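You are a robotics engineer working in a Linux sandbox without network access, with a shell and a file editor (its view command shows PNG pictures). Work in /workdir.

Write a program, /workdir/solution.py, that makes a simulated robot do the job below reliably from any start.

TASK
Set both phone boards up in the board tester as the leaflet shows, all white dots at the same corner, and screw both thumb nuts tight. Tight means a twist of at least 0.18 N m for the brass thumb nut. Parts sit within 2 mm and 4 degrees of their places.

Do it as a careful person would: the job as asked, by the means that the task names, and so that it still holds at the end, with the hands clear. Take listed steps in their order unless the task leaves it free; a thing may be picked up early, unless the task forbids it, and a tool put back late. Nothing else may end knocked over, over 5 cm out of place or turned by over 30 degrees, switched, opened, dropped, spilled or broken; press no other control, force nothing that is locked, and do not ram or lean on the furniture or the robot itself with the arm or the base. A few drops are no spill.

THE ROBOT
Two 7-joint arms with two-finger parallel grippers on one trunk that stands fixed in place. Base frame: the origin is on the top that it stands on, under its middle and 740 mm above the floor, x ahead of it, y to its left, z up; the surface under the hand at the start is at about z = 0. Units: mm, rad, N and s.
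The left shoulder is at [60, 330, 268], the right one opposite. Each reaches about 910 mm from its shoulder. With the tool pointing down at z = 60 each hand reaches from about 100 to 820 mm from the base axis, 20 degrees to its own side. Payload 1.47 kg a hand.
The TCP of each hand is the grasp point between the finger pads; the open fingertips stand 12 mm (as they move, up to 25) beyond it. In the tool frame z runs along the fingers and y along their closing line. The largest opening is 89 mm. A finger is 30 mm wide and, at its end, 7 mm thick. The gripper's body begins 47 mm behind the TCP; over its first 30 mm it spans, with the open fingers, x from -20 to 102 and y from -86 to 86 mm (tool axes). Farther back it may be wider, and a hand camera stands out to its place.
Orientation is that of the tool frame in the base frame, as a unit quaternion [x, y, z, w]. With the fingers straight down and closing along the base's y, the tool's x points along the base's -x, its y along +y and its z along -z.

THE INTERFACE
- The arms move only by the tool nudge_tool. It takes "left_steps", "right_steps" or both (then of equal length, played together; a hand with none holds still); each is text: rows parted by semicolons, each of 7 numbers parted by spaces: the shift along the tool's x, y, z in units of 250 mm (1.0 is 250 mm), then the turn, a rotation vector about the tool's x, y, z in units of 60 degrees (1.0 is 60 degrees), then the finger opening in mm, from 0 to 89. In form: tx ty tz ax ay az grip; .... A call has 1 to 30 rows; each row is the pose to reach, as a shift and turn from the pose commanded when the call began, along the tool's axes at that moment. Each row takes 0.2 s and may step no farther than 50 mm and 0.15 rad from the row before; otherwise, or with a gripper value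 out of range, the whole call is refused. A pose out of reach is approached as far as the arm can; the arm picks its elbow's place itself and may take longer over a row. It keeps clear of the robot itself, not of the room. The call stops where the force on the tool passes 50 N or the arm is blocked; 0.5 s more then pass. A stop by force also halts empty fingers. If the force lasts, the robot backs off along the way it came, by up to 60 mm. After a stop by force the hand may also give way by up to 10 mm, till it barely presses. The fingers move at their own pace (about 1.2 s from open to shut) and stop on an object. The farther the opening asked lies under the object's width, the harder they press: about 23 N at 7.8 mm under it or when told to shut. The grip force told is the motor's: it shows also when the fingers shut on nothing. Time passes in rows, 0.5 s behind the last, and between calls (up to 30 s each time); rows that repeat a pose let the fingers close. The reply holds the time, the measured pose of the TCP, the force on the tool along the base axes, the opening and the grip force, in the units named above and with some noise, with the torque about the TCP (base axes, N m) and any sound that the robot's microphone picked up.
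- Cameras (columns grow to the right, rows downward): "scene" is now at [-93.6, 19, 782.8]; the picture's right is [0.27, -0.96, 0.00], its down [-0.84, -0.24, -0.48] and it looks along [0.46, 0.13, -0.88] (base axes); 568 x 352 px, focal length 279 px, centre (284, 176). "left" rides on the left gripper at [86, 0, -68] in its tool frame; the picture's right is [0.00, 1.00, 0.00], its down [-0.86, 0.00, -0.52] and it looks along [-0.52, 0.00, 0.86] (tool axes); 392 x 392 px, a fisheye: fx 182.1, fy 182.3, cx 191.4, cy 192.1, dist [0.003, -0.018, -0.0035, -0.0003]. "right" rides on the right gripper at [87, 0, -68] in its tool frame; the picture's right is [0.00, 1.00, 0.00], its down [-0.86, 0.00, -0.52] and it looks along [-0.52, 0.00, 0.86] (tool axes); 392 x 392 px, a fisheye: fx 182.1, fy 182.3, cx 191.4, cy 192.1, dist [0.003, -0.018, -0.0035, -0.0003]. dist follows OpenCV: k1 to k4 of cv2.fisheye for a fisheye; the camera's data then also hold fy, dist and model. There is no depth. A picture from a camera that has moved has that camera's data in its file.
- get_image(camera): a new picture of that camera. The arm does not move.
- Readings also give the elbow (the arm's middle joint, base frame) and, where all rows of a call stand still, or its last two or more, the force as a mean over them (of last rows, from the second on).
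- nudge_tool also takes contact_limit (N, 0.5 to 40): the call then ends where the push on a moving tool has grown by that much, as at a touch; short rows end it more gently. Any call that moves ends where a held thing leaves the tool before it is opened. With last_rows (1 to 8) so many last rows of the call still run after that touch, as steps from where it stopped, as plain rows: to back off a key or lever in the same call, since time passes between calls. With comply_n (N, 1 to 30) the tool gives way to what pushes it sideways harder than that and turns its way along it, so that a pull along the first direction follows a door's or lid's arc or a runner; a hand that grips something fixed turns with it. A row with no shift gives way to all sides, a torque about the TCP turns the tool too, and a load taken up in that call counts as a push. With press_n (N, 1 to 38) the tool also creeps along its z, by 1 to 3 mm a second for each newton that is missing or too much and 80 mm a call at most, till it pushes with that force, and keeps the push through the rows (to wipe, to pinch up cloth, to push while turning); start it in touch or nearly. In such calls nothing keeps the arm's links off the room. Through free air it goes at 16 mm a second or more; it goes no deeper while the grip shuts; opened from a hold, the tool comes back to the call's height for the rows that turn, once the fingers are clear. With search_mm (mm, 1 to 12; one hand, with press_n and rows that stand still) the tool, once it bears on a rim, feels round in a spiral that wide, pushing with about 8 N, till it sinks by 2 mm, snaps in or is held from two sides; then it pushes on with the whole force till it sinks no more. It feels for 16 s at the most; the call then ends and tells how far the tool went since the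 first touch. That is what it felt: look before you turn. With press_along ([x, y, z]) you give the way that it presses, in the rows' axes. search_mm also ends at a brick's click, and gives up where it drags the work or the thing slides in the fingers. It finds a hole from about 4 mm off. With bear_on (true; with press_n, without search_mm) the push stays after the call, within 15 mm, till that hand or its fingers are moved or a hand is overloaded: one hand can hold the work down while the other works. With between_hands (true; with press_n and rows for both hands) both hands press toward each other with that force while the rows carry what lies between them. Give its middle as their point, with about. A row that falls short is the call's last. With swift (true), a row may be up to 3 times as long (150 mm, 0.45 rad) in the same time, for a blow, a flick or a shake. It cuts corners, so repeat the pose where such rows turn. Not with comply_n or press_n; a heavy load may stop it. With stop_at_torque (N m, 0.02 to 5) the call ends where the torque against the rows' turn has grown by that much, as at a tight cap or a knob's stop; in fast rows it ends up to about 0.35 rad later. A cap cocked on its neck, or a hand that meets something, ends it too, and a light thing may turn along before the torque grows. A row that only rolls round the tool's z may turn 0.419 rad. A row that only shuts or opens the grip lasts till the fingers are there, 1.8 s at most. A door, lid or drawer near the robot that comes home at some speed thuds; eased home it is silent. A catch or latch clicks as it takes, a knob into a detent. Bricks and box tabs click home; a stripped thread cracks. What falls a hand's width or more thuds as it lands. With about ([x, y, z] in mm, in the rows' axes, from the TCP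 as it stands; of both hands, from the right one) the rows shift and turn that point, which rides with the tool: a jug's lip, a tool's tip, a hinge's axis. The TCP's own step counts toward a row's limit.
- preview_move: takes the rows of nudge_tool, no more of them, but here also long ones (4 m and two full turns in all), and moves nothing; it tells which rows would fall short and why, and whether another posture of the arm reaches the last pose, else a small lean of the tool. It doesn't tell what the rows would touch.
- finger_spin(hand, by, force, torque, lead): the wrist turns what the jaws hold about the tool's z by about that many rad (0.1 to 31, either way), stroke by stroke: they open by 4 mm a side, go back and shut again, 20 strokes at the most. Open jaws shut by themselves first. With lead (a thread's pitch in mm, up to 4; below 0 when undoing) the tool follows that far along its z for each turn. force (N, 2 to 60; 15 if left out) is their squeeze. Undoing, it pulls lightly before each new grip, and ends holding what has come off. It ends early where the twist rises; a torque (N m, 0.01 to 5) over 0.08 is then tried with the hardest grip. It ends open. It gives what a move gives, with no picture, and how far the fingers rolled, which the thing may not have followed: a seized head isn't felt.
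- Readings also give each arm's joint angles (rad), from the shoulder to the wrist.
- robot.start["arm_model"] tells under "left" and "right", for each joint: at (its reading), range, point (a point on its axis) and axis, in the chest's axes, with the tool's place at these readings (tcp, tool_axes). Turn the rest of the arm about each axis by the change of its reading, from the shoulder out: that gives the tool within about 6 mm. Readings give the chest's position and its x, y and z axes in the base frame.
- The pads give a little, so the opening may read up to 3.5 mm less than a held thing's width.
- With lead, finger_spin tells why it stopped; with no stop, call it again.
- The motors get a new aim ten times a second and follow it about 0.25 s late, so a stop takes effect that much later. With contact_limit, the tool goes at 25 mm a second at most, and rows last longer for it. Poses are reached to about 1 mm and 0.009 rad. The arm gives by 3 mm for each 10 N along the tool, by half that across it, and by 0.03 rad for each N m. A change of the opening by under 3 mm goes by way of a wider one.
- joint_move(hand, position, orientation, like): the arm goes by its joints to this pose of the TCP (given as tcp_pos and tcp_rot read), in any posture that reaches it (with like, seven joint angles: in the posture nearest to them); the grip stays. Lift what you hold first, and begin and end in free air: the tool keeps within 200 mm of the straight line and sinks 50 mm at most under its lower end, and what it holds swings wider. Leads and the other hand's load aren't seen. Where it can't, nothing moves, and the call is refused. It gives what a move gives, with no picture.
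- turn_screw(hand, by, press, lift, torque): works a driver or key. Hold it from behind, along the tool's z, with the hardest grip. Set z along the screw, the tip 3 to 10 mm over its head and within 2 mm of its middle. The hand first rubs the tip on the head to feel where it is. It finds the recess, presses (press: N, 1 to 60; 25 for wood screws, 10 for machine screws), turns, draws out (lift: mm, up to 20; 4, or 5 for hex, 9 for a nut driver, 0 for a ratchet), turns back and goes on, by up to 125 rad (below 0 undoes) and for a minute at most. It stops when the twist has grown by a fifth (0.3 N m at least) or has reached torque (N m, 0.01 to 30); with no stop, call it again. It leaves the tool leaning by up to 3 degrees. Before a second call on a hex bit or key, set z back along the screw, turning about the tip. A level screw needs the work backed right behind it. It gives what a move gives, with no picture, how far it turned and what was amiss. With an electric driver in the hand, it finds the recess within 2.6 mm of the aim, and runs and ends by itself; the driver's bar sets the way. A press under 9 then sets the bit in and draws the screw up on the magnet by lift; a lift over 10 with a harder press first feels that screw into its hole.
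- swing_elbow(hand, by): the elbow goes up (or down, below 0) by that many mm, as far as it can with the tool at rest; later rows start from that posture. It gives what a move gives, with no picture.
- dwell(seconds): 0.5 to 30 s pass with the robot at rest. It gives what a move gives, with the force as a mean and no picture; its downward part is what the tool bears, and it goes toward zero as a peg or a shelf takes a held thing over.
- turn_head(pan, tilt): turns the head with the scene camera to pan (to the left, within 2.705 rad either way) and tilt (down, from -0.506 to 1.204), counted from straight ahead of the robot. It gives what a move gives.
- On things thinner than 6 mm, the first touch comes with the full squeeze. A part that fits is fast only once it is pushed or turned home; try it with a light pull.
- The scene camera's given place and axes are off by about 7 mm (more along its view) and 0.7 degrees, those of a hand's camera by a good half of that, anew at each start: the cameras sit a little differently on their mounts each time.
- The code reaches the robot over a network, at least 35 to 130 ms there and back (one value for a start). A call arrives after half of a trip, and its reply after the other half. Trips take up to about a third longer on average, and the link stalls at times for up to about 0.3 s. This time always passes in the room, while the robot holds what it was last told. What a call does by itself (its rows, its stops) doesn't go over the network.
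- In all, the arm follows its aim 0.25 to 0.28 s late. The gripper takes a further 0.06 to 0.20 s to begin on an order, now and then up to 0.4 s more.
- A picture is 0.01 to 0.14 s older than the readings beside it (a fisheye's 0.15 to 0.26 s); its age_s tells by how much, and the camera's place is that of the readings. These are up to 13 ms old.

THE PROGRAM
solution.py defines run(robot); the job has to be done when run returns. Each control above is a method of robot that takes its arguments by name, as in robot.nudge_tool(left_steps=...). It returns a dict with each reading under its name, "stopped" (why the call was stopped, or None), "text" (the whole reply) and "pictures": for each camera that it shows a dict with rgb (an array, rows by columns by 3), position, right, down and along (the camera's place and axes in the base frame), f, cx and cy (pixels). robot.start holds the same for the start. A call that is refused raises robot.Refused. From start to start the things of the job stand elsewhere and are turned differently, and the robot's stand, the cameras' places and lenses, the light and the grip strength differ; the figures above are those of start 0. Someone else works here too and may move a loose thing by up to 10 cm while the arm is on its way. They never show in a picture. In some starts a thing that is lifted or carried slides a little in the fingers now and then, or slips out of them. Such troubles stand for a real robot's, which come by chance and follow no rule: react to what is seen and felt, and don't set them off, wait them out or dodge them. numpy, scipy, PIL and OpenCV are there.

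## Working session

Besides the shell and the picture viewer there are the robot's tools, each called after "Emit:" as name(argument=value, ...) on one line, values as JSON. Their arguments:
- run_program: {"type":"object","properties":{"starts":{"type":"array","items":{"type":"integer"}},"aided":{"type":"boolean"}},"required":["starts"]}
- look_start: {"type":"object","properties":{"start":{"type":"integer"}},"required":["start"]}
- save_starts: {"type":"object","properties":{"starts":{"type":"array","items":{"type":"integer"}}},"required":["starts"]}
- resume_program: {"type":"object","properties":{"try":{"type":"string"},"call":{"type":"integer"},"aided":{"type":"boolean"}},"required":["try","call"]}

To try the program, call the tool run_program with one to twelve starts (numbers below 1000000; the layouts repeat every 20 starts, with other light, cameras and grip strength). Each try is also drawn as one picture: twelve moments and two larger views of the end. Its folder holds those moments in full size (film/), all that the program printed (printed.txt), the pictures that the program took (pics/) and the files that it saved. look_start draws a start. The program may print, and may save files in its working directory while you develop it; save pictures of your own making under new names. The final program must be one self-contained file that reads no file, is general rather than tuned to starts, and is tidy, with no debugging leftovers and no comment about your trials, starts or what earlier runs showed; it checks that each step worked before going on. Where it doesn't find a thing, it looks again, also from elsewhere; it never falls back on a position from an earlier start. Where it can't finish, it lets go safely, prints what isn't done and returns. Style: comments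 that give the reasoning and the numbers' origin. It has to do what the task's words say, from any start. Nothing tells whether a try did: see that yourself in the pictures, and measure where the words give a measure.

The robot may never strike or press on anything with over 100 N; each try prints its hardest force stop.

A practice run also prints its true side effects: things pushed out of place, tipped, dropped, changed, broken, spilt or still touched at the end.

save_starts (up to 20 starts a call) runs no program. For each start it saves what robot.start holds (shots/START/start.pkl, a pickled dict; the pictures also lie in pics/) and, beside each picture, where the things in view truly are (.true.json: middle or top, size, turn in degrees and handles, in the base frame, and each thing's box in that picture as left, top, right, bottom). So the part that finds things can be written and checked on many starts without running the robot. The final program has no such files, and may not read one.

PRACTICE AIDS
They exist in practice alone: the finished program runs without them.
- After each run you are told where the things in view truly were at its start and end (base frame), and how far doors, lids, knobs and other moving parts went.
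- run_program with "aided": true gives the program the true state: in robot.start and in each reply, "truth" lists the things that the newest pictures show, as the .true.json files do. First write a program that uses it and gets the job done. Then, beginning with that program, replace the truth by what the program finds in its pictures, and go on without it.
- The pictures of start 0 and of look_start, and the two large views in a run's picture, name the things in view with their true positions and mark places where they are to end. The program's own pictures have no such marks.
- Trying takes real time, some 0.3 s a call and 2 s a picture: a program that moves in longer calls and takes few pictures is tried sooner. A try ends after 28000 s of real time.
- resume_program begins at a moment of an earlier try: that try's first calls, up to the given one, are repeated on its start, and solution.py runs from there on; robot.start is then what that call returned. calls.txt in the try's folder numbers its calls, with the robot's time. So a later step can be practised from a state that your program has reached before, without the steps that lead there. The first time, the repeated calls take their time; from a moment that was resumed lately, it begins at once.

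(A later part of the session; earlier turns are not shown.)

```bash
cd /workdir && sed -n 328,385p src/b_vision.py; echo ------; cat src/c_arm.py; echo -----; cat src/dev.py
```

```text
def nut_patch(view, near):
    """The pixels round a nut near this point, with how surely each shows brass and how
    surely the bore. Lit or shaded, brass has a blue share under 0.16; wood has 0.25."""
    share = view.image / (view.image.sum(-1, keepdims=True) + 1e-3)
    brass = np.clip((0.23 - share[..., 2]) / 0.07, 0, 1) * (share[..., 1] > 0.34) * view.free
    size = 15 * view.lens["f"] / norm(view.camera[:3, 3] - near)
    bright = view.image.mean(-1)
    kernel = cv2.getStructuringElement(cv2.MORPH_ELLIPSE, (int(0.6 * size) | 1,) * 2)
    dip = 1 - bright / (cv2.morphologyEx(bright, cv2.MORPH_CLOSE, kernel) + 1)
    grid = np.mgrid[:brass.shape[0], :brass.shape[1]][::-1].reshape(2, -1).T
    middle = view.project(near)
    for _ in range(4):      # slide onto the middle of the brass
        close = grid[norm(grid - middle, axis=1) < 1.2 * size]
        weight = brass[close[:, 1], close[:, 0]] + 1e-6
        middle = weight @ close / weight.sum() if len(close) else middle
    pixels = grid[(norm(grid - middle, axis=1) < 1.3 * size) & (grid.sum(1) % 2 == 0)]
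    pixels = pixels[view.shows(pixels)]
    brass, dip = (field[pixels[:, 1], pixels[:, 0]] for field in (brass, dip))
    return middle, pixels, brass, brass * np.clip(3 * dip - 0.4, 0, 1)


def fit_nut(views, near):
    """A nut's pose however it lies, from its silhouette and its bore in a few views.
    Returns the pose and the mean squared misfit."""
    ways = disc(0, 0, 1, 24)
    rim = np.c_[ways, np.zeros(24)]
    head = np.vstack([rim * NUT_RADIUS + z * UP for z in (HUB_HEIGHT, NUT_HEIGHT)])
    hub = np.vstack([rim * HUB_RADIUS + z * UP for z in (0, HUB_HEIGHT)])
    patches = [nut_patch(view, near) for view in views]
    if min(len(patch[1]) for patch in patches) < 50:
        return level(near, 0), 1.0
    centre = least_squares(lambda point: np.concatenate(
        [view.project(point) - patch[0] for view, patch in zip(views, patches)]), near).x
    reaches = [patch[1] @ ways.T for patch in patches]

    def placed(x, axis):
        return (pose(centre + x[:3], turn_between(UP, axis)) @ pose(turn=(*x[3:], 0))
                @ pose(-9.7 * UP))     # the middle of its bulk is 9.7 above its foot

    def misfit(x, axis):
        where = placed(x, axis)
        rows = []
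        for view, reach, (_, _, brass, dark) in zip(views, reaches, patches):
            def inside(points):
                limits = (view.project(apply(where, points)) @ ways.T).max(0)
                return 0.5 - 0.5 * np.tanh((reach - limits).max(1))
            from_above = apply(inv(where), view.camera[:3, 3])[2] > HEAD_MIDDLE
            rows += [np.maximum(inside(head), inside(hub)) - brass,
                     inside(rim * BORE_RADIUS + NUT_HEIGHT * from_above * UP) - dark]
        return np.concatenate(rows)

    axes = [-UP] + [np.array([*(way * np.sin(tilt)), np.cos(tilt)])
                    for tilt in rad((30, 60, 90, 120)) for way in disc(0, 0, 1, 12)]
    axes.sort(key=lambda axis: norm(misfit(np.zeros(5), axis)))
    results = [(least_squares(misfit, np.zeros(5), args=(axis,), x_scale=(1, 1, 1, 0.1, 0.1),
                              max_nfev=15), axis) for axis in [UP] + axes[:5]]
    best, axis = min(results, key=lambda item: item[0].cost)
    return placed(best.x, axis), float(np.mean(best.fun ** 2))
------

# ---------------------------------------------------------------------------- moving

OPEN = 89.0
HOVER = 100.0   # with the TCP this high, fingertips and load pass 10 mm over the posts
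TOUCH = 4.0     # N; well over the force reading's noise, and harmless to a bare board
THREAD_PITCH = 1.0      # of the M6 posts
TIGHT = 0.3             # N m; the 0.18 asked for, and a margin for the wrist's reading


def line(start, end, turn=None, stride=40.0, swing=0.12):
    """Tool poses from start to end, a stride and a swing apart at most. These stay a fifth
    under a row's limits. The yaw changes by turn, or else the short way round."""
    (yaw, lean), (end_yaw, end_lean) = yaw_and_lean(start), yaw_and_lean(end)
    turn = wrap(end_yaw - yaw) if turn is None else turn
    shift = end[:3, 3] - start[:3, 3]
    count = int(max(norm(shift) / stride, np.hypot(turn, norm(end_lean - lean)) / swing)) + 1
    return [tool_pose(start[:3, 3] + shift * s, yaw + turn * s, lean + (end_lean - lean) * s)
            for s in np.arange(1, count + 1) / count]


class Arm:
    """One arm with its hand and camera. Every move starts from the measured pose."""

    def __init__(self, robot, side):
        self.robot, self.side = robot, side
        self.sign = 1 if side == "left" else -1
        self.shoulder = np.array([60.0, 330.0 * self.sign])
        self.reply = robot.start
        self.opening = OPEN
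        self.mount = inv(self.tool) @ camera_pose(robot.start["pictures"][side])
        self.correction = np.eye(4)
        self.calibrated = False
        self.leaflet = None

    def reading(self, name):
        return self.reply[f"{self.side}_{name}"]

    @property
    def tool(self):
        turn = Rotation.from_quat(self.reading("tcp_rot")).as_rotvec()
        return pose(self.reading("tcp_pos"), turn)

    @property
    def gap(self):
        return self.reading("finger_gap")

    def view(self, picture):
        return View(picture, self.mount, self.correction, self.gap)

    def look(self):
        self.play([self.tool])      # a picture is up to 0.26 s old: let the arm come to rest
        return self.view(self.robot.get_image(camera=self.side)["pictures"][self.side])

    def rows(self, poses):
        """The poses as rows, their rotation vectors running on past half a circle."""
        rows, turn = [], np.zeros(3)
        for item in poses:
            step = inv(self.tool) @ item
            short = turn_of(step)
            around = short * (1 - 2 * np.pi / (norm(short) + 1e-9))
            turn = around if norm(turn) > 2 and short @ turn < 0 else short
            values = (*step[:3, 3] / 250, *turn / rad(60), self.opening)
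            rows.append(" ".join(f"{value:.6f}" for value in values))
        return {f"{self.side}_steps": ";".join(rows)}

    def play(self, poses, **options):
        """Run through the poses; returns why the robot stopped early, or None. Twenty rows
        a call keep each call's turn under half a circle."""
        for first in range(0, len(poses), 20):
            batch = poses[first:first + 20]
            self.reply = self.robot.nudge_tool(**self.rows(batch), **options)
            if self.reply["stopped"]:
                return self.reply["stopped"]
            if not close(self.tool, batch[-1], 9, 0.028):
                return "it fell short"
        return None

    def move(self, poses):
        reason = self.play(poses)
        if reason:
            raise Setback(f"the {self.side} arm stopped: {reason}")

    def grip(self, opening):
        self.opening = float(np.clip(opening, 0, OPEN))
        self.play([self.tool])

    def holds(self, width):
        """The pads give, so the opening may read up to 3.5 mm under the thing's width."""
        return -4.5 < self.gap - width < 2.5 and self.reading("finger_force") > 5

    def rise(self, z=HOVER):
        """Straight up. A call also ends where something leaves the fingers, so it is repeated."""
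        for _ in range(3):
            if self.tool[2, 3] < z - 3:
                self.play(line(self.tool, at_height(self.tool, z), stride=15.0))
        if self.tool[2, 3] < z - 10:
            raise Setback(f"the {self.side} hand does not come up")

    def feel(self, end, limit=TOUCH):
        """Creep to a pose and tell whether something was touched. At 1.5 mm a row the stop's
        delay of 0.25 s adds 2 mm, which the arm's give turns into 6 N."""
        return bool(self.play(line(self.tool, end, stride=1.5), contact_limit=limit))

    def steer(self, end):
        """One step toward a pose. The joints stick and then jump by almost a millimetre, so
        it takes out only part of the sideways miss, and none of a small one."""
        shift = end[:3, 3] - self.tool[:3, 3]
        turn = turn_of(end @ inv(self.tool))
        shift[:2] *= 0.6 if norm(shift[:2]) > 0.3 else 0
        turn *= 0.6 * (np.abs(turn) > 0.004)
        aim = pose(self.tool[:3, 3] + shift, turn) @ pose(turn=turn_of(self.tool))
        return self.play(line(self.tool, aim, stride=2.0), contact_limit=2 * TOUCH)

    def approach(self, end, fall=9.0):
        """Come down on a pose, or till something is met; the last steps are of 3 mm, since
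        joints that keep moving one way jump least."""
        if not self.play(line(self.tool, shifted(end, fall * UP), stride=5.0), contact_limit=TOUCH):
            for height in np.arange(fall - 3, -1, -3):
                if self.steer(shifted(end, height * UP)):
                    break

    def settle(self, end, within):
        """Get within so many mm of a pose, as far as a few more steps can."""
        for _ in range(6):
            if close(self.tool, end, within, 0.012) or self.steer(end):
                break

    def search(self):
        """Press lightly and feel round for the hole under the held thing."""
        down = (self.tool[:3, :3].T @ -UP).tolist()
        self.reply = self.robot.nudge_tool(**self.rows([self.tool] * 2), press_n=8, search_mm=3,
                                           press_along=down)

    def spin(self):
        """Turn the nut between the fingers for a minute at most; tell whether it is tight."""
        self.reply = self.robot.finger_spin(hand=self.side, by=31, lead=THREAD_PITCH, torque=TIGHT)
        self.opening = self.gap
        return "rose to the torque" in self.reply["text"]

    def clearance(self, tool, opening=OPEN):
        """The room between the hand and the leaflet, which is too light to be felt."""
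        x, y, z = apply(inv(self.leaflet) @ tool, hand_corners(opening)).T
        in_front = (LEAFLET_SLOPE * z - x).min() / np.hypot(1, LEAFLET_SLOPE)
        # Its ends are found less well than its foot: 30 mm are added there.
        return max(in_front, y.min() - LEAFLET_HALF - 30, -y.max() - LEAFLET_HALF - 30,
                   z.min() - LEAFLET_TOP)

    def bearing(self, tool):
        return np.arctan2(*(tool[:2, 3] - self.shoulder)[::-1])

    def twist(self, tool):
        """About what the last joint reads at this pose; it ends at 175 degrees either way."""
        return wrap(yaw_and_lean(tool)[0] - self.bearing(tool))

    def route(self, end):
        """Up, across and down to a pose, high enough to clear the leaflet and turning the way
        that the wrist allows. Returns the legs as (from, to, turn), or None if out of reach."""
        start = self.tool
        short = wrap(yaw_and_lean(end)[0] - yaw_and_lean(start)[0])
        wrist = (self.sign * self.reading("joint angles")[6]
                 - wrap(self.bearing(end) - self.bearing(start)))
        for turn in sorted((short, short - 2 * np.pi * np.sign(short)),
                           key=lambda turn: abs(wrist + turn)):
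            if abs(wrist + turn) > rad(240):    # more than the elbow could make up for
                continue
            for z in np.arange(HOVER, 330, 20):
                up, over = (at_height(item, max(z, item[2, 3])) for item in (start, end))
                if all(self.clearance(item) > 20 for item in line(up, over, turn)):
                    break
            legs = [(start, up, None), (up, over, turn), (over, end, None)]
            poses = [item for leg in legs for item in line(*leg, stride=150, swing=0.6)]
            if "every row is in reach" in self.robot.preview_move(**self.rows(poses))["text"]:
                return legs
        return None

    def travel(self, end):
        legs = self.route(end)
        if legs is None:
            raise Setback(f"the {self.side} arm cannot get there")
        self.move([item for leg in legs for item in line(*leg, stride=30)])
-----

# ---- dev hooks
import pickle, time, os, traceback
np.set_printoptions(precision=2, suppress=True, linewidth=170)
DEV = dict(n=0, truth={}, t=0.0, t0=time.time(), robot=None)
def desc(T): return '[%.2f %.2f %.2f] yaw %.2f tilt %.1f' % (*T[:3, 3], np.degrees(yaw_of(T)), np.degrees(tilt_of(T)))
def tdesc(T):
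    y, l = yaw_and_lean(T)
    return '[%.1f %.1f %.1f] yaw %.1f lean %s' % (*T[:3, 3], np.degrees(y), np.degrees(l[:2]).round(1))
def log(*a): print('%6.1f' % DEV['t'], *a, flush=True)
class Spy:
    def __init__(s, r): s.r = r; s.start = r.start; s.Refused = r.Refused; s.calls = 0
    def __getattr__(s, name):
        f = getattr(s.r, name)
        def g(**kw):
            rep = f(**kw); s.calls += 1
            DEV['t'] = rep.get('t', DEV['t'])
            if name == 'get_image' and rep.get('truth'): DEV['truth'] = rep['truth']
            if name in ('finger_spin', 'swing_elbow', 'joint_move'):
                log('#%d' % s.calls, name, kw, '\n      ' + ' | '.join(l for l in rep['text'].split('\n') if not l.startswith(('chest', 'head', 'right' if kw['hand'] == 'left' else 'left'))))
            elif name == 'nudge_tool':
                extra = [l for l in rep['text'].split('\n') if not l.startswith(('chest', 'head', 'right', 'left', 't:'))]
                if extra and not (len(extra) == 1 and 'changed by as much' in extra[0]): log('#%d' % s.calls, 'TEXT', extra)
            elif name == 'preview_move' and 'every row' not in rep['text']:
                log('   preview:', rep['text'][:230].replace('\n', ' '))
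            return rep
        return g
_look = Arm.look
def look(self):
    v = _look(self); DEV['n'] += 1; v.n = DEV['n']
    pickle.dump(dict(pic=v.lens, mount=self.mount, correction=self.correction, gap=self.gap, truth=DEV['truth']), open('v_%03d.pkl' % v.n, 'wb'))
    log('#%d' % self.robot.calls, 'look', v.n, self.side, tdesc(v.tool), 'j7 %.0f' % np.degrees(self.reading('joint angles')[6]), 'elbow z %.0f' % self.reading('elbow')[2])
    return v
Arm.look = look
_feel = Arm.feel
def feel(self, end, *a, **k):
    start = self.tool; r = _feel(self, end, *a, **k)
    log('#%d' % self.robot.calls, '  feel from', start[:3, 3] - end[:3, 3], 'TOUCH' if r else 'free', 'miss', self.tool[:3, 3] - end[:3, 3], 'rot', np.degrees(turn_of(self.tool @ inv(end))), 'z %.1f' % self.tool[2, 3], 'F', self.reading('wrist_force'), 'gap', self.gap)
    return r
Arm.feel = feel
_approach = Arm.approach
def approach(self, end, *a):
    c = self.robot.calls; _approach(self, end, *a)
    log('#%d' % self.robot.calls, '  approach in %d calls' % (self.robot.calls - c), 'miss', self.tool[:3, 3] - end[:3, 3], 'rot', np.degrees(turn_of(self.tool @ inv(end))))
Arm.approach = approach
_grip = Arm.grip
def grip(self, o):
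    _grip(self, o); log('  grip %.1f' % o, 'gap', self.gap, 'force', self.reading('finger_force'), 'F', self.reading('wrist_force'), 'z %.1f' % self.tool[2, 3])
Arm.grip = grip
def truth_of(shape, near):
    c = [t for t in DEV['truth'] or [] if shape.name in t['name']]
    if not c: return ''
    t = min(c, key=lambda t: norm(np.array(t['centre'][:2]) - near[:2, 3]))
    return 'TRUE %s yaw %s tilt %s z %s' % (t['centre'][:2], t['yaw'], t['tilt'], t['foot_top_z'])
_depth = [0]
def logged(name):
    f = globals()[name]
    def g(*a, **k):
        _depth[0] += 1
        try: r = f(*a, **k)
        finally: _depth[0] -= 1
        if _depth[0] == 0:
            sh = a[1] if isinstance(a[1], Shape) else NUT
            if isinstance(r, Fit):
                log('  ', name, sh.name, desc(r.where), 'q %.2f n %d' % (r.quality, r.count), truth_of(sh, r.where), ('corr %s %s' % (r.correction[:3, 3], np.degrees(turn_of(r.correction)))) if k.get('calibrate') else '')
            elif name == 'spot':
                log('  ', name, sh.name, ['%.2f %s' % (sc, w[:2, 3]) for sc, w in r])
            elif name == 'fit_nut':
                log('  ', name, desc(r[0]), 'axis', r[0][:3, 2], 'misfit %.4f' % r[1], truth_of(NUT, r[0]))
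        return r
    globals()[name] = g
for _n in ('fit_edges', 'measure', 'spot', 'fit_nut', 'measure_held'):
    if _n in globals(): logged(_n)
_settle = Arm.settle
def settle(self, end, *a):
    c = self.robot.calls; _settle(self, end, *a)
    log('  settle in %d calls' % (self.robot.calls - c), 'miss', self.tool[:3, 3] - end[:3, 3])
Arm.settle = settle
_measure_held = measure_held
def measure_held(view, shape, expected):
    f = _measure_held(view, shape, expected); log('SLIDE', shape.name, desc(inv(expected) @ f.where), 'q %.2f' % f.quality); return f
_inspect = Job.inspect
def inspect(self, shape):
    view, stack = _inspect(self, shape); seat = stack @ pose(shape.seat * UP)
    if shape is not NUT:
        _depth[0] += 1; f = fit_edges([view], shape, seat, FLAT); _depth[0] -= 1
        log('OFF', shape.name, desc(inv(seat) @ f.where), 'q %.2f' % f.quality, 'dot %.2f' % dot_contrast(view, shape, f.where) if shape.dot else '', truth_of(shape, seat))
    return view, stack
Job.inspect = inspect
def traced(name):
    f = getattr(Job, name)
    def g(self, *a, **k):
        log('>>', name, *[x.name if isinstance(x, Shape) else x if np.ndim(x) == 0 and not isinstance(x, (View, list)) else '' for x in a if not isinstance(x, list)])
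        r = f(self, *a, **k)
        if name in ('nut_height', 'free_spot', 'sits', 'fetch_nut'): log('<<', name, r)
        return r
    setattr(Job, name, g)
for _n in ('survey', 'calibrate', 'take', 'set_down', 'recover', 'coax', 'sits', 'right_nut', 'free_spot', 'fetch_nut', 'put_nut', 'nut_height', 'reach_for_nut', 'park'): traced(_n)
_setback = Setback.__init__
def setback(self, *a): _setback(self, *a); log('SETBACK', *a)
Setback.__init__ = setback
_run = run
def run(robot):
    spy = Spy(robot)
    try: (experiment if 'experiment' in globals() else _run)(spy)
    except Exception: print(traceback.format_exc())
    log('END real %.0f s, calls %d, looks %d' % (time.time() - DEV['t0'], spy.calls, DEV['n']))
```

```bash
cd /workdir && sed -n 1,340p src/d_job.py
```

```text
# ---------------------------------------------------------------------------- grips

LEVELS = (0.0, 9.0, 17.0)       # the mat, a wooden rest, and a riser on that
UPRIGHT = rad(25)               # a nut that is let go leaning less than this falls upright
# A leaning hand clears the table up to these leans; a positive lean raises the camera.
TAKING_LEANS = rad((-20, -10, 0, 15, 30))
SETTING_LEANS = (rad(-20), rad(62))


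def grip_pose(tips, yaw, lean, width):
    """The tool's pose with its fingertips at this point."""
    return tool_pose(tips, yaw, (0, lean, 0)) @ pose((0, 0, -fingertip(width)))


def grips(shape):
    """(cost, tool pose in the part's frame) for each way to hold a part of the stack.

    A board is held in the middle, where its pocket's walls leave a gap, with the fingertips
    2.5 mm under it: the pads' ends would ride over its edge. They end 1 mm over a plate's
    underside, so that the plate seats first. Off-centre and leaning grips are for a plate so
    near an arm's own foot that the wrist has no room over it."""
    if shape in BOARDS:
        return [(0, grip_pose((0, 0, -2.5), yaw, 0, shape.width)) for yaw in (0, np.pi)]
    return [(abs(x) / 8 + 11 * lean,
             grip_pose((x * np.cos(yaw), 0, 1 + 15 * np.sin(lean)), yaw, lean, shape.width))
            for yaw in (0, np.pi) for x in (0, -22, -44) for lean in rad((0, 15, 30, 45))]


def nut_grips(where):
    """(cost, tool pose) for each way to take a nut, the fingertips 4 mm past its head's middle.

    A nut that has tipped over is held across the way it leans, so that leaning the hand
    rights it. Its cost is the tilt that will be left once it is set down."""
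    def across(yaw, lean):
        tips = apply(where, HEAD_MIDDLE * UP) + 4 * tool_pose((0, 0, 0), yaw, (0, lean, 0))[:3, 2]
        tips[2] = max(tips[2], 15 * abs(np.sin(lean)))      # a finger's corner is on the mat
        return grip_pose(tips, yaw, lean, NUT.width)

    tilt, heading = tilt_of(where), np.arctan2(where[1, 2], where[0, 2])
    if tilt < UPRIGHT:
        return [(0, across(yaw, 0)) for yaw in rad(np.arange(0, 360, 20))]
    options = []
    for sign, yaw in ((1, heading), (-1, heading + np.pi)):
        for lean in TAKING_LEANS:
            needed = sign * tilt + lean
            left = abs(needed - np.clip(needed, *SETTING_LEANS))
            options.append((8 * left + 2 * abs(lean) + abs(needed), across(yaw, lean)))
    return options


def viewpoint(arm, tool, where, shape):
    """The hovering pose, turned like this tool pose, that has the camera over the thing:
    from there its outline is a clean silhouette and the fingers hide little of it."""
    camera = apply(inv(where), (tool @ arm.mount)[:3, 3])[:2]
    limit = np.minimum(shape.outline.max(0), (50, 15))
    shift = where[:3, :2] @ (np.clip(camera, -limit, limit) - camera)
    return at_height(shifted(tool, shift), max(HOVER, tool[2, 3] + 25))


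def hull(shape, where, margin=0.0):
    outline = shape.outline * (1 + margin / norm(shape.outline, axis=1, keepdims=True))
    return apply(where, [(x, y, z) for x, y in outline for z in (0, shape.top)])


def grounded(views, shape, where):
    """Blur makes a height taken from apparent size err by a millimetre or so. A thing that
    lies flat within 2 mm of a level is taken to lie on it. Returns that pose, or None."""
    for z in LEVELS:
        if abs(where[2, 3] - z) < 2 and tilt_of(where) < 0.03:
            return fit_edges(views, shape, level((*where[:2, 3], z), yaw_of(where)), FLAT).where
    return None


def clutter(view, tool, width):
    """The share of the ground under the open fingers that shows neither mat nor wood."""
    tips = [(x, side * (width / 2 + y), fingertip(width))
            for x in (-14, 0, 14) for y in (8, 12, 16) for side in (1, -1)]
    colours = view.colours(view.project(apply(tool, tips)))
    return np.mean(np.maximum(likeness(colours, "mat"), likeness(colours, "wood")) < 0.4)


# ---------------------------------------------------------------------------- the job

BENCH = (70, 660, -380, 590)    # x and y limits of what the hands can work on
REACH = 700.0                   # from the shoulder, with the fingers down
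SUPPORT = {LOCATING: BASE, SIGNAL: LOCATING, PIN: BASE, LOGIC: PIN, PRESSURE: BASE, NUT: BASE}
SETBACKS = 14                   # so many failed attempts in all, and the job is given up
BOUTS = 7                       # a nut needs 40 to 45 rad, and a bout of turning gives 15 to 18
SPIN_TWIST = 1.3                # strokes of 2.6 rad from here keep the wrist in mid-range


class Job:
    def __init__(self, robot):
        self.robot = robot
        self.arms = [Arm(robot, "left"), Arm(robot, "right")]
        self.arm = None         # the one at work; the other is parked
        self.overviews = [arm.view(robot.start["pictures"][arm.side]) for arm in self.arms]
        self.leaflet = None
        self.tester = None
        self.last_seen = {}     # for each shape, where to look first
        self.homes = {}         # for each shape, where it can be put back
        self.in_hand = None     # the shape held and its pose in the tool frame
        self.failed = []        # tool poses at which a grasp came to nothing
        self.stacked = 0        # how many parts of the stack have been seen in place
        self.started = set()    # the posts (by their x) that have a nut on them
        # The second nut presses the stack together further, so the first is tried again.
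        self.to_tighten = [-POST_X, POST_X, -POST_X]

    # ------------------------------------------------------------------------ the arms

    def park(self, arm):
        rest = tool_pose((300, 480 * arm.sign, 280), -np.pi / 2 * arm.sign)
        if apart(arm.tool, rest) > 30:
            arm.travel(rest)

    def choose(self, options, arms=None):
        """Of options(arm), a list of (cost, tool poses), the cheapest that an arm can do. The
        left arm comes first; the right one serves for what lies beyond its reach."""
        for arm in arms or self.arms:
            ranked = []
            for cost, poses in options(arm):
                room = min(arm.clearance(item) for item in poses)
                if room < 6 or max(norm(item[:2, 3] - arm.shoulder) for item in poses) > REACH:
                    continue
                # A wrist near the end of its range drags the elbow down into a cramped posture.
                twist = max(abs(arm.twist(item)) for item in poses)
                turn = abs(arm.twist(poses[0]) - arm.twist(arm.tool))
                failures = sum(close(poses[0], item, 8, 0.2) for item in self.failed)
                ranked.append((cost + max(30 - room, 0) / 4 + 3 * max(twist - 1.9, 0) + turn / 4
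                               + 5 * failures, poses))
            if ranked and arm is not self.arm:
                self.park(self.arms[arm is self.arms[0]])
                self.arm = arm
            for _, poses in sorted(ranked, key=lambda item: item[0]):
                if all(arm.route(item) for item in poses):
                    return poses
        raise Setback("no hand can get there")

    def look_at(self, shape, where, z=HOVER, turn=None, leans=(0, 20, 40), arms=None):
        """A view of a thing from above, with the wrist turned as near to turn as may be."""
        def options(arm):
            for twist in np.arange(-2.4, 2.5, 0.3):
                wanted = arm.twist(arm.tool) if turn is None else turn * arm.sign
                for lean in rad(leans):
                    tool = tool_pose(where[:3, 3], arm.bearing(where) + twist, (0, lean, 0))
                    yield (3 * abs(twist - wanted) + 6 * lean,
                           [at_height(viewpoint(arm, tool, where, shape), z)])
        station, = self.choose(options, arms)
        self.arm.travel(station)
        return self.arm.look()

    # ------------------------------------------------------------------------ finding

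    def locate_leaflet(self):
        score, where = max((find_leaflet(view) for view in self.overviews),
                           key=lambda item: item[0])
        if score < 0.3:
            raise Unfinished("the leaflet was not found, so the hands cannot keep clear of it")
        self.leaflet = where
        for arm in self.arms:
            arm.leaflet = where

    def allowed(self, places):
        """On the bench, and not where the leaflet's own drawings would show."""
        x, y, _ = np.moveaxis(apply(inv(self.leaflet), places), -1, 0)
        return (~((x > -5) & (np.abs(y) < LEAFLET_HALF + 15 + x))
                & (places[..., 0] > BENCH[0]) & (places[..., 0] < BENCH[1])
                & (places[..., 1] > BENCH[2]) & (places[..., 1] < BENCH[3]))

    def spot(self, view, shape, area, z):
        """Scored sightings in a view, leaving out a nut that is on its post already."""
        if shape is NUT:
            for post in self.started:
                view.hide(hull(NUT, self.tester @ pose((post, 0, NUT.seat)), 6))
        return [item for item in spot(view, shape, area, z, self.allowed) if item[0] > 0.25]

    def survey(self, turn):
        """New overviews of the bench, from four places high over it."""
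        self.overviews = []
        for place in ((250, -130), (440, -80), (430, 280), (230, 130)):
            try:
                self.overviews.append(self.look_at(NUT, level((*place, 0), 0), 260, turn,
                                                   leans=(20, 40), arms=[self.arm or self.arms[0]]))
            except Setback:
                continue

    def sightings(self, shape):
        """Places where a thing may lie, likeliest first. When those are used up, the bench
        is surveyed again, and then once more with the hand turned."""
        if shape in self.last_seen:
            yield self.last_seen[shape]
        for turn in (None, -0.8, 0.8):
            if turn:
                self.survey(turn)
            found = [item for view in self.overviews for item in self.spot(view, shape, BENCH, 20)]
            tried = []
            for _, where in sorted(found, key=lambda item: -item[0]):
                if len(tried) < 2 and all(apart(where, other) > 50 for other in tried):
                    tried.append(where)
                    yield where

    def examine(self, view, shape, near):
        """Measure a thing that is expected near a pose but may have been moved by 100 mm.
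        It lies on the mat, on its rest or on the tester."""
        x, y, z = near[:3, 3]
        for height in (0,) if shape is BASE else sorted((0, 17, 35), key=lambda h: abs(h - z)):
            found = self.spot(view, shape, (x - 140, x + 140, y - 140, y + 140), height + shape.top)
            for _, rough in sorted(found, key=lambda item: apart(item[1], near)):
                if shape is NUT:
                    return rough
                fit = measure(view, shape, rough)
                if fit.good:
                    where = grounded([view], shape, fit.where)
                    return fit.where if where is None else where
        raise Setback(f"the {shape.name} is not where it was seen")

    def find_tester(self):
        for where in self.sightings(BASE):
            try:
                view = self.look_at(BASE, where, 200, 1.8, (10, 25), self.arm and [self.arm])
                self.tester = self.last_seen[BASE] = at_height(self.examine(view, BASE, where), 0)
                return view
            except Setback:
                continue
        raise Unfinished("the tester was not found")

    def calibrate(self):
        """Find the camera's true place on the hand from views of the tester from all round."""
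        views = [self.find_tester()]
        views += [self.look_at(BASE, self.tester, HOVER, turn, (10, 25), [self.arm])
                  for turn in (1.8, 0, -1.8)]
        fit = fit_edges(views, BASE, self.tester, FLAT, (8, 5, 3, 2, 1.5, 1.5), calibrate=True)
        if fit.quality < 0.85:
            raise Setback("the views of the tester do not agree")
        self.arm.correction = self.arm.correction @ fit.correction
        self.arm.calibrated = True
        self.tester = self.last_seen[BASE] = fit.where

    def measure_stack(self, view, shape):
        """The tester's pose, taken from what this shape is to rest on or be guided by. Also
        tells whether the tester stood where the view was aimed."""
        expected = self.tester
        fit = fit_edges([view], BASE, expected, ANY_HEIGHT)
        if not fit.good or fit.quality < 0.75:
            try:
                fit = fit_edges([view], BASE, self.examine(view, BASE, expected), ANY_HEIGHT)
            except Setback:
                self.find_tester()
                return self.tester, False
        self.tester = self.last_seen[BASE] = at_height(fit.where, 0)
        if not close(self.tester, expected, 15, 0.15):
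            return self.tester, False
        support = SUPPORT[shape]
        if support is not BASE:
            fit = fit_edges([view], support, fit.where @ pose(support.seat * UP), FLAT)
        if not fit.good:
            raise Setback(f"the {support.name} could not be measured")
        return fit.where @ pose(-support.seat * UP), True

    def inspect(self, shape):
        """Look at the tester from above. Returns the view and the tester's pose."""
        def options(arm):
            for _, grip in grips(SIGNAL):
                tool = self.tester @ pose(shape.seat * UP) @ grip
                yield 0, [viewpoint(arm, tool, self.tester, BASE)]

        for _ in range(3):
            self.arm.travel(*self.choose(options, [self.arm]))
            view = self.arm.look()
            stack, steady = self.measure_stack(view, shape)
            if steady:
                return view, stack
        raise Setback("the tester does not keep its place")

    # ------------------------------------------------------------------------ handling

    def take(self, shape, where, tool):
        arm = self.arm
        arm.grip(shape.width + 14)
        arm.approach(shifted(tool, 12 * UP))
        self.failed.append(tool)
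        if not arm.feel(tool):
            arm.settle(tool, 0.8)
        elif arm.tool[2, 3] > tool[2, 3] + 4:   # fingers that land just short still get a hold
            raise Setback(f"the fingers met something on the way to the {shape.name}")
        arm.grip(shape.width - 8)
        if not arm.holds(shape.width):
            raise Setback(f"the fingers did not close on the {shape.name}")
        self.failed.pop()
        self.in_hand = shape, inv(arm.tool) @ where
        arm.rise()
        if not arm.holds(shape.width):
            raise Setback(f"the {shape.name} slipped out of the fingers")

    def set_down(self, tool):
        """Lower what is held till it touches, at most 4 mm under this pose, and let it go."""
        self.arm.travel(at_height(tool, max(HOVER, tool[2, 3])))
        self.arm.approach(shifted(tool, 12 * UP), 3)
        self.arm.feel(shifted(tool, -4 * UP))
        self.let_go()

    def let_go(self):
        shape, held = self.in_hand
        self.last_seen[shape] = self.arm.tool @ held
        self.arm.grip(shape.width + 10)
        self.in_hand = None
        self.arm.rise(max(HOVER, self.arm.tool[2, 3] + 20))
        self.arm.grip(OPEN)

    def aim(self, place):
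        """Carry the held thing to the tester and measure both in one picture, so that the
        camera's errors mostly cancel. Returns the tool pose that sets it at this place."""
        arm = self.arm
        shape, held = self.in_hand
        for _ in range(3):
            arm.travel(viewpoint(arm, self.tester @ place @ inv(held), self.tester, SUPPORT[shape]))
            view = arm.look()
            fit = measure_held(view, shape, view.tool @ held)
            if not arm.holds(shape.width) or fit.quality < 0.7:
                raise Setback(f"the {shape.name} is not in the hand as it should be")
            held = inv(view.tool) @ fit.where
            self.in_hand = shape, held
            view.hide(hull(shape, fit.where))
            stack, steady = self.measure_stack(view, shape)
            if steady:
                target = stack @ place @ inv(held)
                arm.move(line(arm.tool, at_height(target, arm.tool[2, 3])))
                return target
        raise Setback("the tester does not keep its place")

    def recover(self):
        """Empty the hand and bring it up, whatever went wrong. What is still held goes back
        to where it came from; what has dropped is looked for under the hand."""
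        arm = self.arm
        if self.in_hand:
            shape, held = self.in_hand
            if arm.holds(shape.width):
                arm.rise()
                return self.set_down(self.homes[shape] @ inv(held))
```

```bash
cd /workdir && sed -n 340,660p src/d_job.py
```

```text
                return self.set_down(self.homes[shape] @ inv(held))
            self.last_seen[shape] = level((*arm.tool[:2, 3], 0), yaw_of(arm.tool @ held))
            self.in_hand = None
        if arm:
            arm.grip(arm.gap + 12)
            arm.rise()
            arm.grip(OPEN)

    # ------------------------------------------------------------------------ the stack

    def close_in(self, shape):
        """Find a part and hover over it with a grip that serves at the tester too. Returns
        the part's pose and the tool's pose for that grip."""
        def options(arm):
            for cost, grip in grips(shape):
                take, put = where @ grip, self.tester @ pose(shape.seat * UP) @ grip
                yield cost, [take, viewpoint(arm, take, where, shape),
                             put, viewpoint(arm, put, self.tester, SUPPORT[shape])]

        for where in self.sightings(shape):
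            try:
                measured = False
                for _ in range(5):
                    take, station, _, _ = self.choose(options)
                    if not self.arm.calibrated:
                        self.calibrate()
                        measured = False
                    elif measured and close(self.arm.tool, station, 25, 0.25):
                        return where, take
                    else:
                        self.arm.travel(station)
                        where = self.last_seen[shape] = self.examine(self.arm.look(), shape, where)
                        measured = True
            except Setback:
                continue
        raise Unfinished(f"the {shape.name} was not found within reach")

    def put_board(self, shape):
        """The fingertips land on the plate, or on the pocket's 3 mm walls, with the board
        just over the pocket; let go there, it slips in between the walls."""
        arm = self.arm
        target = self.aim(pose(shape.seat * UP))
        arm.approach(shifted(target, 9 * UP))
        arm.feel(shifted(target, 1.5 * UP))
        if arm.tool[2, 3] > target[2, 3] + 7.5:
            raise Setback(f"the {shape.name} met something over its pocket")
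        arm.settle(at_height(target, arm.tool[2, 3]), 0.5)
        self.let_go()

    def put_plate(self, shape):
        """The holes catch the posts' pointed ends within 1 mm. That is about as well as the
        arm can be aimed, so a plate that lands on the ends is felt home."""
        arm = self.arm
        target = self.aim(pose(shape.seat * UP))
        arm.approach(shifted(target, (POST_TOP + 2 - shape.seat) * UP))
        for _ in range(3):
            arm.feel(at_height(arm.tool, target[2, 3] - 3))
            if arm.tool[2, 3] < target[2, 3] + 7:
                return self.let_go()
            arm.search()
        raise Setback(f"the {shape.name} does not go onto the posts")

    def sits(self, shape):
        """Tell whether a part lies in its place; coax a board that lies just beside it."""
        for coaxed in range(4):
            view, stack = self.inspect(shape)
            seat = stack @ pose(shape.seat * UP)
            fit = fit_edges([view], shape, seat, FLAT)
            if shape not in BOARDS:
                return (fit.quality > 0.75 and close(fit.where, seat, 1.6, rad(2))
                        and dot_contrast(view, shape, fit.where) > 0.08)
            # The pocket leaves a board about 0.6 mm of play; farther off it rides on a wall.
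            if fit.quality > 0.8 and close(fit.where, seat, 0.9 if coaxed else 0.7, rad(1.5)):
                return True
            where = self.last_seen[shape] = self.examine(view, shape, seat)
            if apart(where, seat) > 25 or abs(yaw_of(inv(seat) @ where)) > rad(20) or coaxed == 3:
                return False
            self.coax(where, seat)

    def coax(self, where, goal):
        """Slide a board under the shut fingertips, which grip it better than the ground does.
        They go 1 mm farther than needed; in a pocket the far wall stops the board."""
        arm = self.arm
        turn = np.pi * (where[:3, 0] @ arm.tool[:3, 0] < 0)
        start, end = (grip_pose(apply(item, 2.7 * UP), yaw_of(item) + turn, 0, 0)
                      for item in (where, goal))
        way = (goal[:3, 3] - where[:3, 3]) * (1, 1, 0) / (apart(goal, where) + 1e-6)
        arm.grip(4)
        arm.travel(at_height(start, HOVER))
        arm.approach(shifted(start, 12 * UP))
        arm.feel(shifted(start, -3 * UP))
        end = at_height(shifted(end, way), arm.tool[2, 3])
        arm.play([arm.tool] * 3 + line(arm.tool, end, stride=0.5) + [end], press_n=3)
        arm.rise()
        arm.grip(OPEN)

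    def stack_next(self):
        shape = STACK[self.stacked]
        where, tool = self.close_in(shape)
        self.homes.setdefault(shape, where)
        on_tester = apart(where, self.tester) < 30
        if on_tester:
            if self.sits(shape):
                self.stacked += 1
                return
            where, tool = self.close_in(shape)
        self.take(shape, where, tool)
        if on_tester and shape not in BOARDS and self.stacked:
            # A plate that stands off its seat most likely has a board lying askew under it.
            self.stacked -= 1
            raise Setback(f"the {shape.name} has to come off again")
        if shape in BOARDS:
            self.put_board(shape)
        else:
            self.put_plate(shape)
        if not self.sits(shape):
            raise Setback(f"the {shape.name} is not in its place")
        self.stacked += 1

    # ------------------------------------------------------------------------ the nuts

    def measure_nut(self, near):
        """A loose nut's pose, from one view from above and one from the side."""
        for _ in range(4):
            above = self.look_at(NUT, near, leans=(0, 20))
            if not self.arm.calibrated:
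                self.calibrate()
                continue
            near, before = self.examine(above, NUT, near), near
            if apart(near, before) < 40:
                break
        else:
            raise Setback("the thumb nut does not keep its place")
        yaw = yaw_and_lean(above.tool)[0]
        self.arm.travel(*self.choose(lambda arm: [
            (abs(turn), [tool_pose((*near[:2, 3], HOVER - 10), yaw + turn)])
            for turn in np.arange(-3, 3.1, 0.5)], [self.arm]))
        views = [above, self.arm.look()]
        where, misfit = fit_nut(views, apply(near, HEAD_MIDDLE * UP))
        if misfit > 0.08:
            raise Setback("the two views of the thumb nut do not agree")
        if tilt_of(where) < UPRIGHT:
            where = level(apply(where, HEAD_MIDDLE * UP) - HEAD_MIDDLE * UP, 0)
            fit = fit_edges(views, NUT, where, ANY_HEIGHT)
            flat = grounded(views, NUT, fit.where)
            where = where if not fit.good else fit.where if flat is None else flat
        return where, views

    def free_spot(self, views, near):
        """A patch of bare mat where a leaning hand has room, not far from here."""
        x, y = near[:2, 3]
        bare = False
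        for view in views:
            places, image, seen = view.plan((x - 250, x + 250, y - 250, y + 250), 0, 4.0)
            bare = bare | (seen & (likeness(image, "mat") > 0.3))
        bare = cv2.medianBlur((bare & self.allowed(places)).astype(np.uint8), 3)
        room = cv2.distanceTransform(bare, cv2.DIST_L2, 3) * 4.0

        def beyond(point, distance):
            return np.maximum(distance - norm(places[..., :2] - point, axis=2), 0)

        # The hand reaches about 130 mm sideways at the height of the posts and the leaflet.
        score = (np.minimum(room, 50) - norm(places - near[:3, 3], axis=2) / 25
                 - beyond(self.tester[:2, 3], 200) / 3 - beyond((0, 0), 280) / 3
                 - np.maximum(apply(inv(self.leaflet), places)[..., 0] + 130, 0) / 3)
        score[(room < 25) | (beyond(self.arm.shoulder, REACH - 60) == 0)] = -np.inf
        cell = np.unravel_index(np.argmax(score), score.shape)
        if np.isinf(score[cell]):
            raise Setback("no free spot to stand the thumb nut on")
        return places[cell]

    def right_nut(self, place):
        """Set the held nut down here, as nearly upright as the hand can lean."""
        held = self.in_hand[1]
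        needed = np.arctan2(held[0, 2], -held[2, 2])

        def options(arm):
            for lean in np.clip(needed, *SETTING_LEANS) * np.array([1, 0.75, 0.5, 0]):
                for yaw in rad(np.arange(0, 360, 20)):
                    tool = tool_pose((0, 0, 0), yaw, (0, lean, 0))
                    lowest = min(apply(tool, finger_corners(NUT.width, 1))[:, 2].min(),
                                 hull(NUT, tool @ held)[:, 2].min())
                    middle = apply(tool @ held, HEAD_MIDDLE * UP)
                    yield 15 * abs(needed - lean), [shifted(tool, place - (*middle[:2], lowest))]
        self.set_down(*self.choose(options, [self.arm]))

    def fetch_nut(self):
        """Take a loose nut. Returns False if it had tipped over and has been stood up."""
        for near in self.sightings(NUT):
            try:
                where, views = self.measure_nut(near)
                tool, = self.choose(lambda arm: [
                    (cost + 10 * clutter(views[0], tool, NUT.width), [tool])
                    for cost, tool in nut_grips(where)], [self.arm])
                break
            except Setback:
                continue
        else:
            raise Unfinished("no loose thumb nut was found within reach")
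        upright = tilt_of(where) < UPRIGHT
        if upright:
            where = level(where[:3, 3], yaw_of(tool))
        place = None if upright else self.free_spot(views, where)
        self.homes[NUT] = self.last_seen[NUT] = where
        self.arm.travel(at_height(tool, HOVER - 10))
        self.take(NUT, where, tool)
        for view in self.overviews:
            view.hide(hull(NUT, where, 12))
        if not upright:
            self.right_nut(place)
        return upright

    def over_post(self, post):
        """A nut's place on a post, turned so that a hand that holds it can begin a stroke."""
        def options(arm):
            for twist in np.arange(-2.4, 2.5, 0.3):
                yaw = arm.bearing(seat) + twist
                tool = grip_pose(apply(seat, (HUB_HEIGHT + 2) * UP), yaw, 0, NUT.width)
                yield (3 * abs(twist - SPIN_TWIST),
                       [tool, viewpoint(arm, tool, self.tester, BASE)])

        seat = self.tester @ pose((post, 0, NUT.seat))
        tool, _ = self.choose(options, [self.arm])
        return level((post, 0, NUT.seat), yaw_of(inv(self.tester) @ tool))

    def put_nut(self, post):
        """A nut that has found the post's end sinks 6 mm, to where the thread begins."""
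        arm = self.arm
        target = self.aim(self.over_post(post))
        arm.approach(shifted(target, (POST_TOP + 2 - NUT.seat) * UP))
        for _ in range(2):
            arm.feel(at_height(arm.tool, target[2, 3]))
            arm.search()
            if not arm.holds(NUT.width):
                break
            if (arm.tool @ self.in_hand[1])[2, 3] < POST_TOP - 3.5:
                self.in_hand = None
                self.started.add(post)
                del self.last_seen[NUT]
                return
        raise Setback("the thumb nut does not go onto its post")

    def nut_height(self, view, stack, post):
        """How far a nut stands over its seat on this post; None if there is no nut."""
        starts = [stack @ pose((post, 0, NUT.seat + z)) for z in (0, 3, 6)]
        fit = best_fit(view, NUT, starts, ON_POST)
        return (inv(stack) @ fit.where)[2, 3] - NUT.seat if fit.quality > 0.55 else None

    def reach_for_nut(self, post):
        """Bring the open fingers round a nut that is on its post."""
        arm = self.arm
        place = self.over_post(post) @ grip_pose((0, 0, HUB_HEIGHT + 2), 0, 0, NUT.width)
        arm.rise()
        arm.grip(OPEN)
        for _ in range(3):
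            arm.travel(viewpoint(arm, self.tester @ place, self.tester, BASE))
            view = arm.look()
            stack, steady = self.measure_stack(view, NUT)
            if steady:
                break
        if self.nut_height(view, stack, post) is None:
            self.started.discard(post)
            raise Setback("the thumb nut is not on its post")
        tool = stack @ place
        arm.grip(NUT.width + 12)
        arm.move(line(arm.tool, at_height(tool, arm.tool[2, 3])))
        arm.approach(tool)
        if arm.tool[2, 3] > tool[2, 3] + 3:
            raise Setback("the fingers met something on the way to the thumb nut")
        arm.settle(tool, 0.8)

    def tighten_next(self):
        post = self.to_tighten[0]
        if post in self.started:
            self.reach_for_nut(post)
        else:
            if not any(self.fetch_nut() for _ in range(5)):
                raise Setback("the thumb nut does not stay upright")
            self.put_nut(post)
        for _ in range(BOUTS):
            if self.arm.spin():
                self.to_tighten.pop(0)
                self.arm.rise()
                self.arm.grip(OPEN)
                return
            self.reach_for_nut(post)
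        raise Setback("the thumb nut does not come tight")

    # ------------------------------------------------------------------------ the whole

    def step(self):
        """Do the next thing that is to be done."""
        if self.leaflet is None:
            self.locate_leaflet()
        elif not (self.arm and self.arm.calibrated):
            self.calibrate()
        elif self.stacked < len(STACK):
            self.stack_next()
        else:
            self.tighten_next()

    def run(self):
        setbacks, trouble = 0, False
        while self.to_tighten:
            try:
                if trouble:
                    self.recover()
                trouble = False
                self.step()
            except (Setback, self.robot.Refused) as reason:
                print(f"Trying again: {reason}")
                setbacks, trouble = setbacks + 1, True
                if setbacks == SETBACKS:
                    raise Unfinished("too many attempts failed") from reason


def run(robot):
    Job(robot).run()
```

```bash
cd /workdir && cat tmp/lib.py; echo ----; cat tmp/t11.py; echo ----; cat tmp/sv.py; echo ---; cat tmp/t2.py | head -40; echo ---; cat tmp/t8.py | head -40; echo; cat tmp/e5.py; ls runs
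```

```text
import pickle, json, sys, time, glob
exec(open('/workdir/src/a_head.py').read()+open('/workdir/src/b_vision.py').read())
np.set_printoptions(precision=2,suppress=True,linewidth=170)
L=json.load(open('/workdir/tmp/layouts.json'))
MOUNT=np.eye(4); MOUNT[:3,:3]=np.array([[0,1,0],[-0.8567,0,-0.5157],[-0.5157,0,0.8567]]).T; MOUNT[:3,3]=[86,0,-68]
def mont(ims, cols):
    ims=list(ims); rows=[]
    while len(ims)%cols: ims.append(np.zeros_like(ims[0]))
    for i in range(0,len(ims),cols): rows.append(np.hstack(ims[i:i+cols]))
    return np.vstack(rows)
def desc(T): return '[%.2f %.2f %.2f] yaw %.2f tilt %.1f'%(*T[:3,3],np.degrees(yaw_of(T)),np.degrees(tilt_of(T)))
def loadv(run,n):
    d=pickle.load(open(glob.glob(f'/workdir/runs/{run}*/v_{n:03d}.pkl')[0],'rb'))
    v=View(d['pic'],d['mount'],d['correction'],d['gap']); v.truth=d.get('truth'); return v
def crop(v,c=None,half=100,size=640):
    c=np.array([191,170.]) if c is None else v.project(np.array(c,float))
    s=size/2/half; M=np.array([[s,0,size/2-c[0]*s],[0,s,size/2-c[1]*s]])
    return cv2.warpAffine(v.lens['rgb'][...,::-1].copy(),M,(size,size),flags=cv2.INTER_CUBIC)
----
from lib import *
from t8 import draw
PAIRS=[('014_start5',n) for n in (5,10,13,17,19,21,23)]+[('014_start17',n) for n in (5,7,9,12,14,16,18,20,22)]+[('013_start0',28),('013_start1',27)]
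def pair(run,n):
    vs=[loadv(run,n),loadv(run,n+1)]
    t=min([t for t in vs[1].truth if 'nut' in t['name']],key=lambda t:norm(np.array(t['centre'][:2])-vs[1].tool[:2,3]))
    return vs,t
if __name__=='__main__':
    ims=[]
    for run,n in [PAIRS[i] for i in (1,4,13,15,7,14)]:
        vs,t=pair(run,n); w,m=fit_nut(vs,np.array(t['centre']))
        print(run,n,desc(w),'%.4f'%m,t['centre'],t['tilt'])
        for v in vs:
            ims.append(draw(v,w,24,310))
            share=v.image/(v.image.sum(-1,keepdims=True)+1e-3)
            brass=np.clip((0.23-share[...,2])/0.07,0,1)*(share[...,1]>0.34)
            v.image=np.dstack([brass*255]*3); ims.append(draw(v,w,24,310))
    cv2.imwrite('tmp/a.png',mont(ims,4))
----
from lib import *
# sv.py run half n1 n2 ...
run=sys.argv[1]; half=int(sys.argv[2]); ns=[int(a) for a in sys.argv[3:]]
size=640 if len(ns)<=6 else 480
cv2.imwrite('/workdir/tmp/a.png',mont([crop(loadv(run,n),None,half,size) for n in ns],min(len(ns),3 if len(ns)<=6 else 4)))
---
from lib import *
def load(run,name): return pickle.load(open(f'{run}/v_{name}.pkl','rb'))
def overlay(v,sh,w,scale=4,size=(640,480)):
    pts,seen,across,clear=find_edges(v,sh,w,1.5)
    px=v.project(apply(w,pts)); c=v.project(apply(w,[0,0,sh.top]))
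    allp=v.project(apply(w,sh.edges[:,:3])); ext=np.abs(allp-c).max(0)
    scale=min(size[0]/2/(ext[0]+8),size[1]/2/(ext[1]+8))
    M=np.array([[scale,0,size[0]/2-c[0]*scale],[0,scale,size[1]/2-c[1]*scale]])
    im=cv2.warpAffine(v.image.clip(0,255).astype(np.uint8)[...,::-1].copy(),M,size,flags=cv2.INTER_CUBIC)
    for p,s,a,cl in zip(px,seen,across,clear):
        ok=cl and abs((p-s)@a)<0.7
        cv2.circle(im,tuple(np.round(M@[*p,1]).astype(int)),1,(0,255,255) if ok else (255,0,255),-1)
    return im
if __name__=='__main__':
    run='runs/004_start0'
    V={n:[View(load(run,f'{n}_{k}')['pic'],MOUNT,np.eye(4),89) for k in range(5)] for n in ['base','press','loc','pin','logic','sig']}
    for v in V['base']: print('tool',desc(v.tool@FLIP))
    t0=time.time()
    f=fit_edges(V['base'],BASE,level((257,23,0),rad(86)),FLAT,(8,5,3,2,1.5,1.5),calibrate=True)
    print(desc(f.where),f.quality,f.count,f.correction[:3,3],np.degrees(turn_of(f.correction)),time.time()-t0)
    C=f.correction
    ims=[]
    for n,sh in [('base',BASE),('loc',LOCATING),('pin',PIN),('press',PRESSURE),('sig',SIGNAL),('logic',LOGIC)]:
        tr=L['0'][sh.name]
        for k,v in enumerate(V[n]):
            v.correct(C); t0=time.time()
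            sp=spot(v,sh,(tr[0]-120,tr[0]+120,tr[1]-120,tr[1]+120),20,lambda P:True)
            t1=time.time()
            if not sp: print(n,k,'none'); continue
            f=measure(v,sh,sp[0][1])
            print(n,k,'spot %.2f'%sp[0][0],desc(sp[0][1]),'|',desc(f.where),'q %.2f n %d'%(f.quality,f.count),'dot %.2f %.2f'%(dot_contrast(v,sh,f.where),dot_contrast(v,sh,f.where@level((0,0,0),np.pi))) if sh.dot else '',tr,'%.1f %.1f'%(t1-t0,time.time()-t1))
            if k==0: ims.append(overlay(v,sh,f.where))
    cv2.imwrite('tmp/a.png',mont(ims,3))
---
from lib import *
def load(run,name):
    d=pickle.load(open(f'runs/{run}/v_{name}.pkl','rb')); return View(d['pic'],MOUNT,np.eye(4),89),d
def draw(v,w,half=30,size=300):
    c=v.project(apply(w,[0,0,9.])); s=size/2/half
    M=np.array([[s,0,size/2-c[0]*s],[0,s,size/2-c[1]*s]])
    im=cv2.warpAffine(v.image.clip(0,255).astype(np.uint8)[...,::-1].copy(),M,(size,size),flags=cv2.INTER_CUBIC)
    for r,z,col in ((13,15,(255,0,255)),(13,6,(255,255,0)),(7,0,(0,0,255)),(3.2,15,(255,0,255))):
        p=v.project(apply(w,np.c_[disc(0,0,r,32),np.full(32,z)]))@M[:,:2].T+M[:,2]
        cv2.polylines(im,[np.round(p).astype(np.int32)],True,col,1)
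    return im
if __name__=='__main__':
  ims=[]
  for run,lay,n in (('006_start17','17','nut0'),('006_start17','17','nut1'),('006_start5','5','nut1')):
    vs=[load(run,f'{n}_{k}')[0] for k in range(5)]
    print(run,n,[k for k in L[lay].items() if 'nut' in k[0]])
    for v in vs: print('   cam',v.camera[:3,3],'yaw %.0f'%np.degrees(yaw_and_lean(v.tool)[0]))
    ts=[np.array(t[:3]) for k,t in L[lay].items() if 'nut' in k]
    near=min(ts,key=lambda t:norm(t[:2]-np.mean([v.camera[:2,3] for v in vs],0)))
    for sel in ((0,1,2,3,4),(0,1),(0,2),(0,3),(1,2),(0,1,2)):
        t0=time.time(); w,m=fit_nut([vs[i] for i in sel],near+(3,-3,0)); print(sel,'head',apply(w,[0,0,10.5]),'axis',w[:3,2],'tilt %.0f'%np.degrees(tilt_of(w)),'misfit %.4f'%m,'%.1f s'%(time.time()-t0))
        if len(sel)==5: ims+=[draw(v,w) for v in vs]
  cv2.imwrite('tmp/a.png',mont(ims,5))

def experiment(robot):
    # nuts only: right the tipped ones, then drop each a few times and fetch it again
    job=Job(robot); job.locate_leaflet(); job.calibrate(); log('leaflet',desc(job.leaflet))
    n=0
    for k in range(9):
        try:
            if job.fetch_nut():
                n+=1; a=job.arm
                if n==1:    # put the first one out of the way, on the tester's base
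                    job.aim(job.over_post(48)); job.set_down(job.tester@job.over_post(48)@pose((0,0,6))@inv(job.in_hand[1])); job.started.add(48); del job.last_seen[NUT]
                else:
                    a.travel(tool_pose((300,-40,100),yaw_of(a.tool))); a.opening=40; a.play(line(a.tool,shifted(a.tool,(30,0,0)),stride=10)); raise Setback('dropped on purpose')
        except Setback:
            job.recover()
002_start0
003_start0
004_start0
005_start0
006_start17
006_start5
007_start0
008_start0
009_start0
010_start0
011_start0
012_start0
012_start1
013_start0
013_start1
014_start17
014_start5
```

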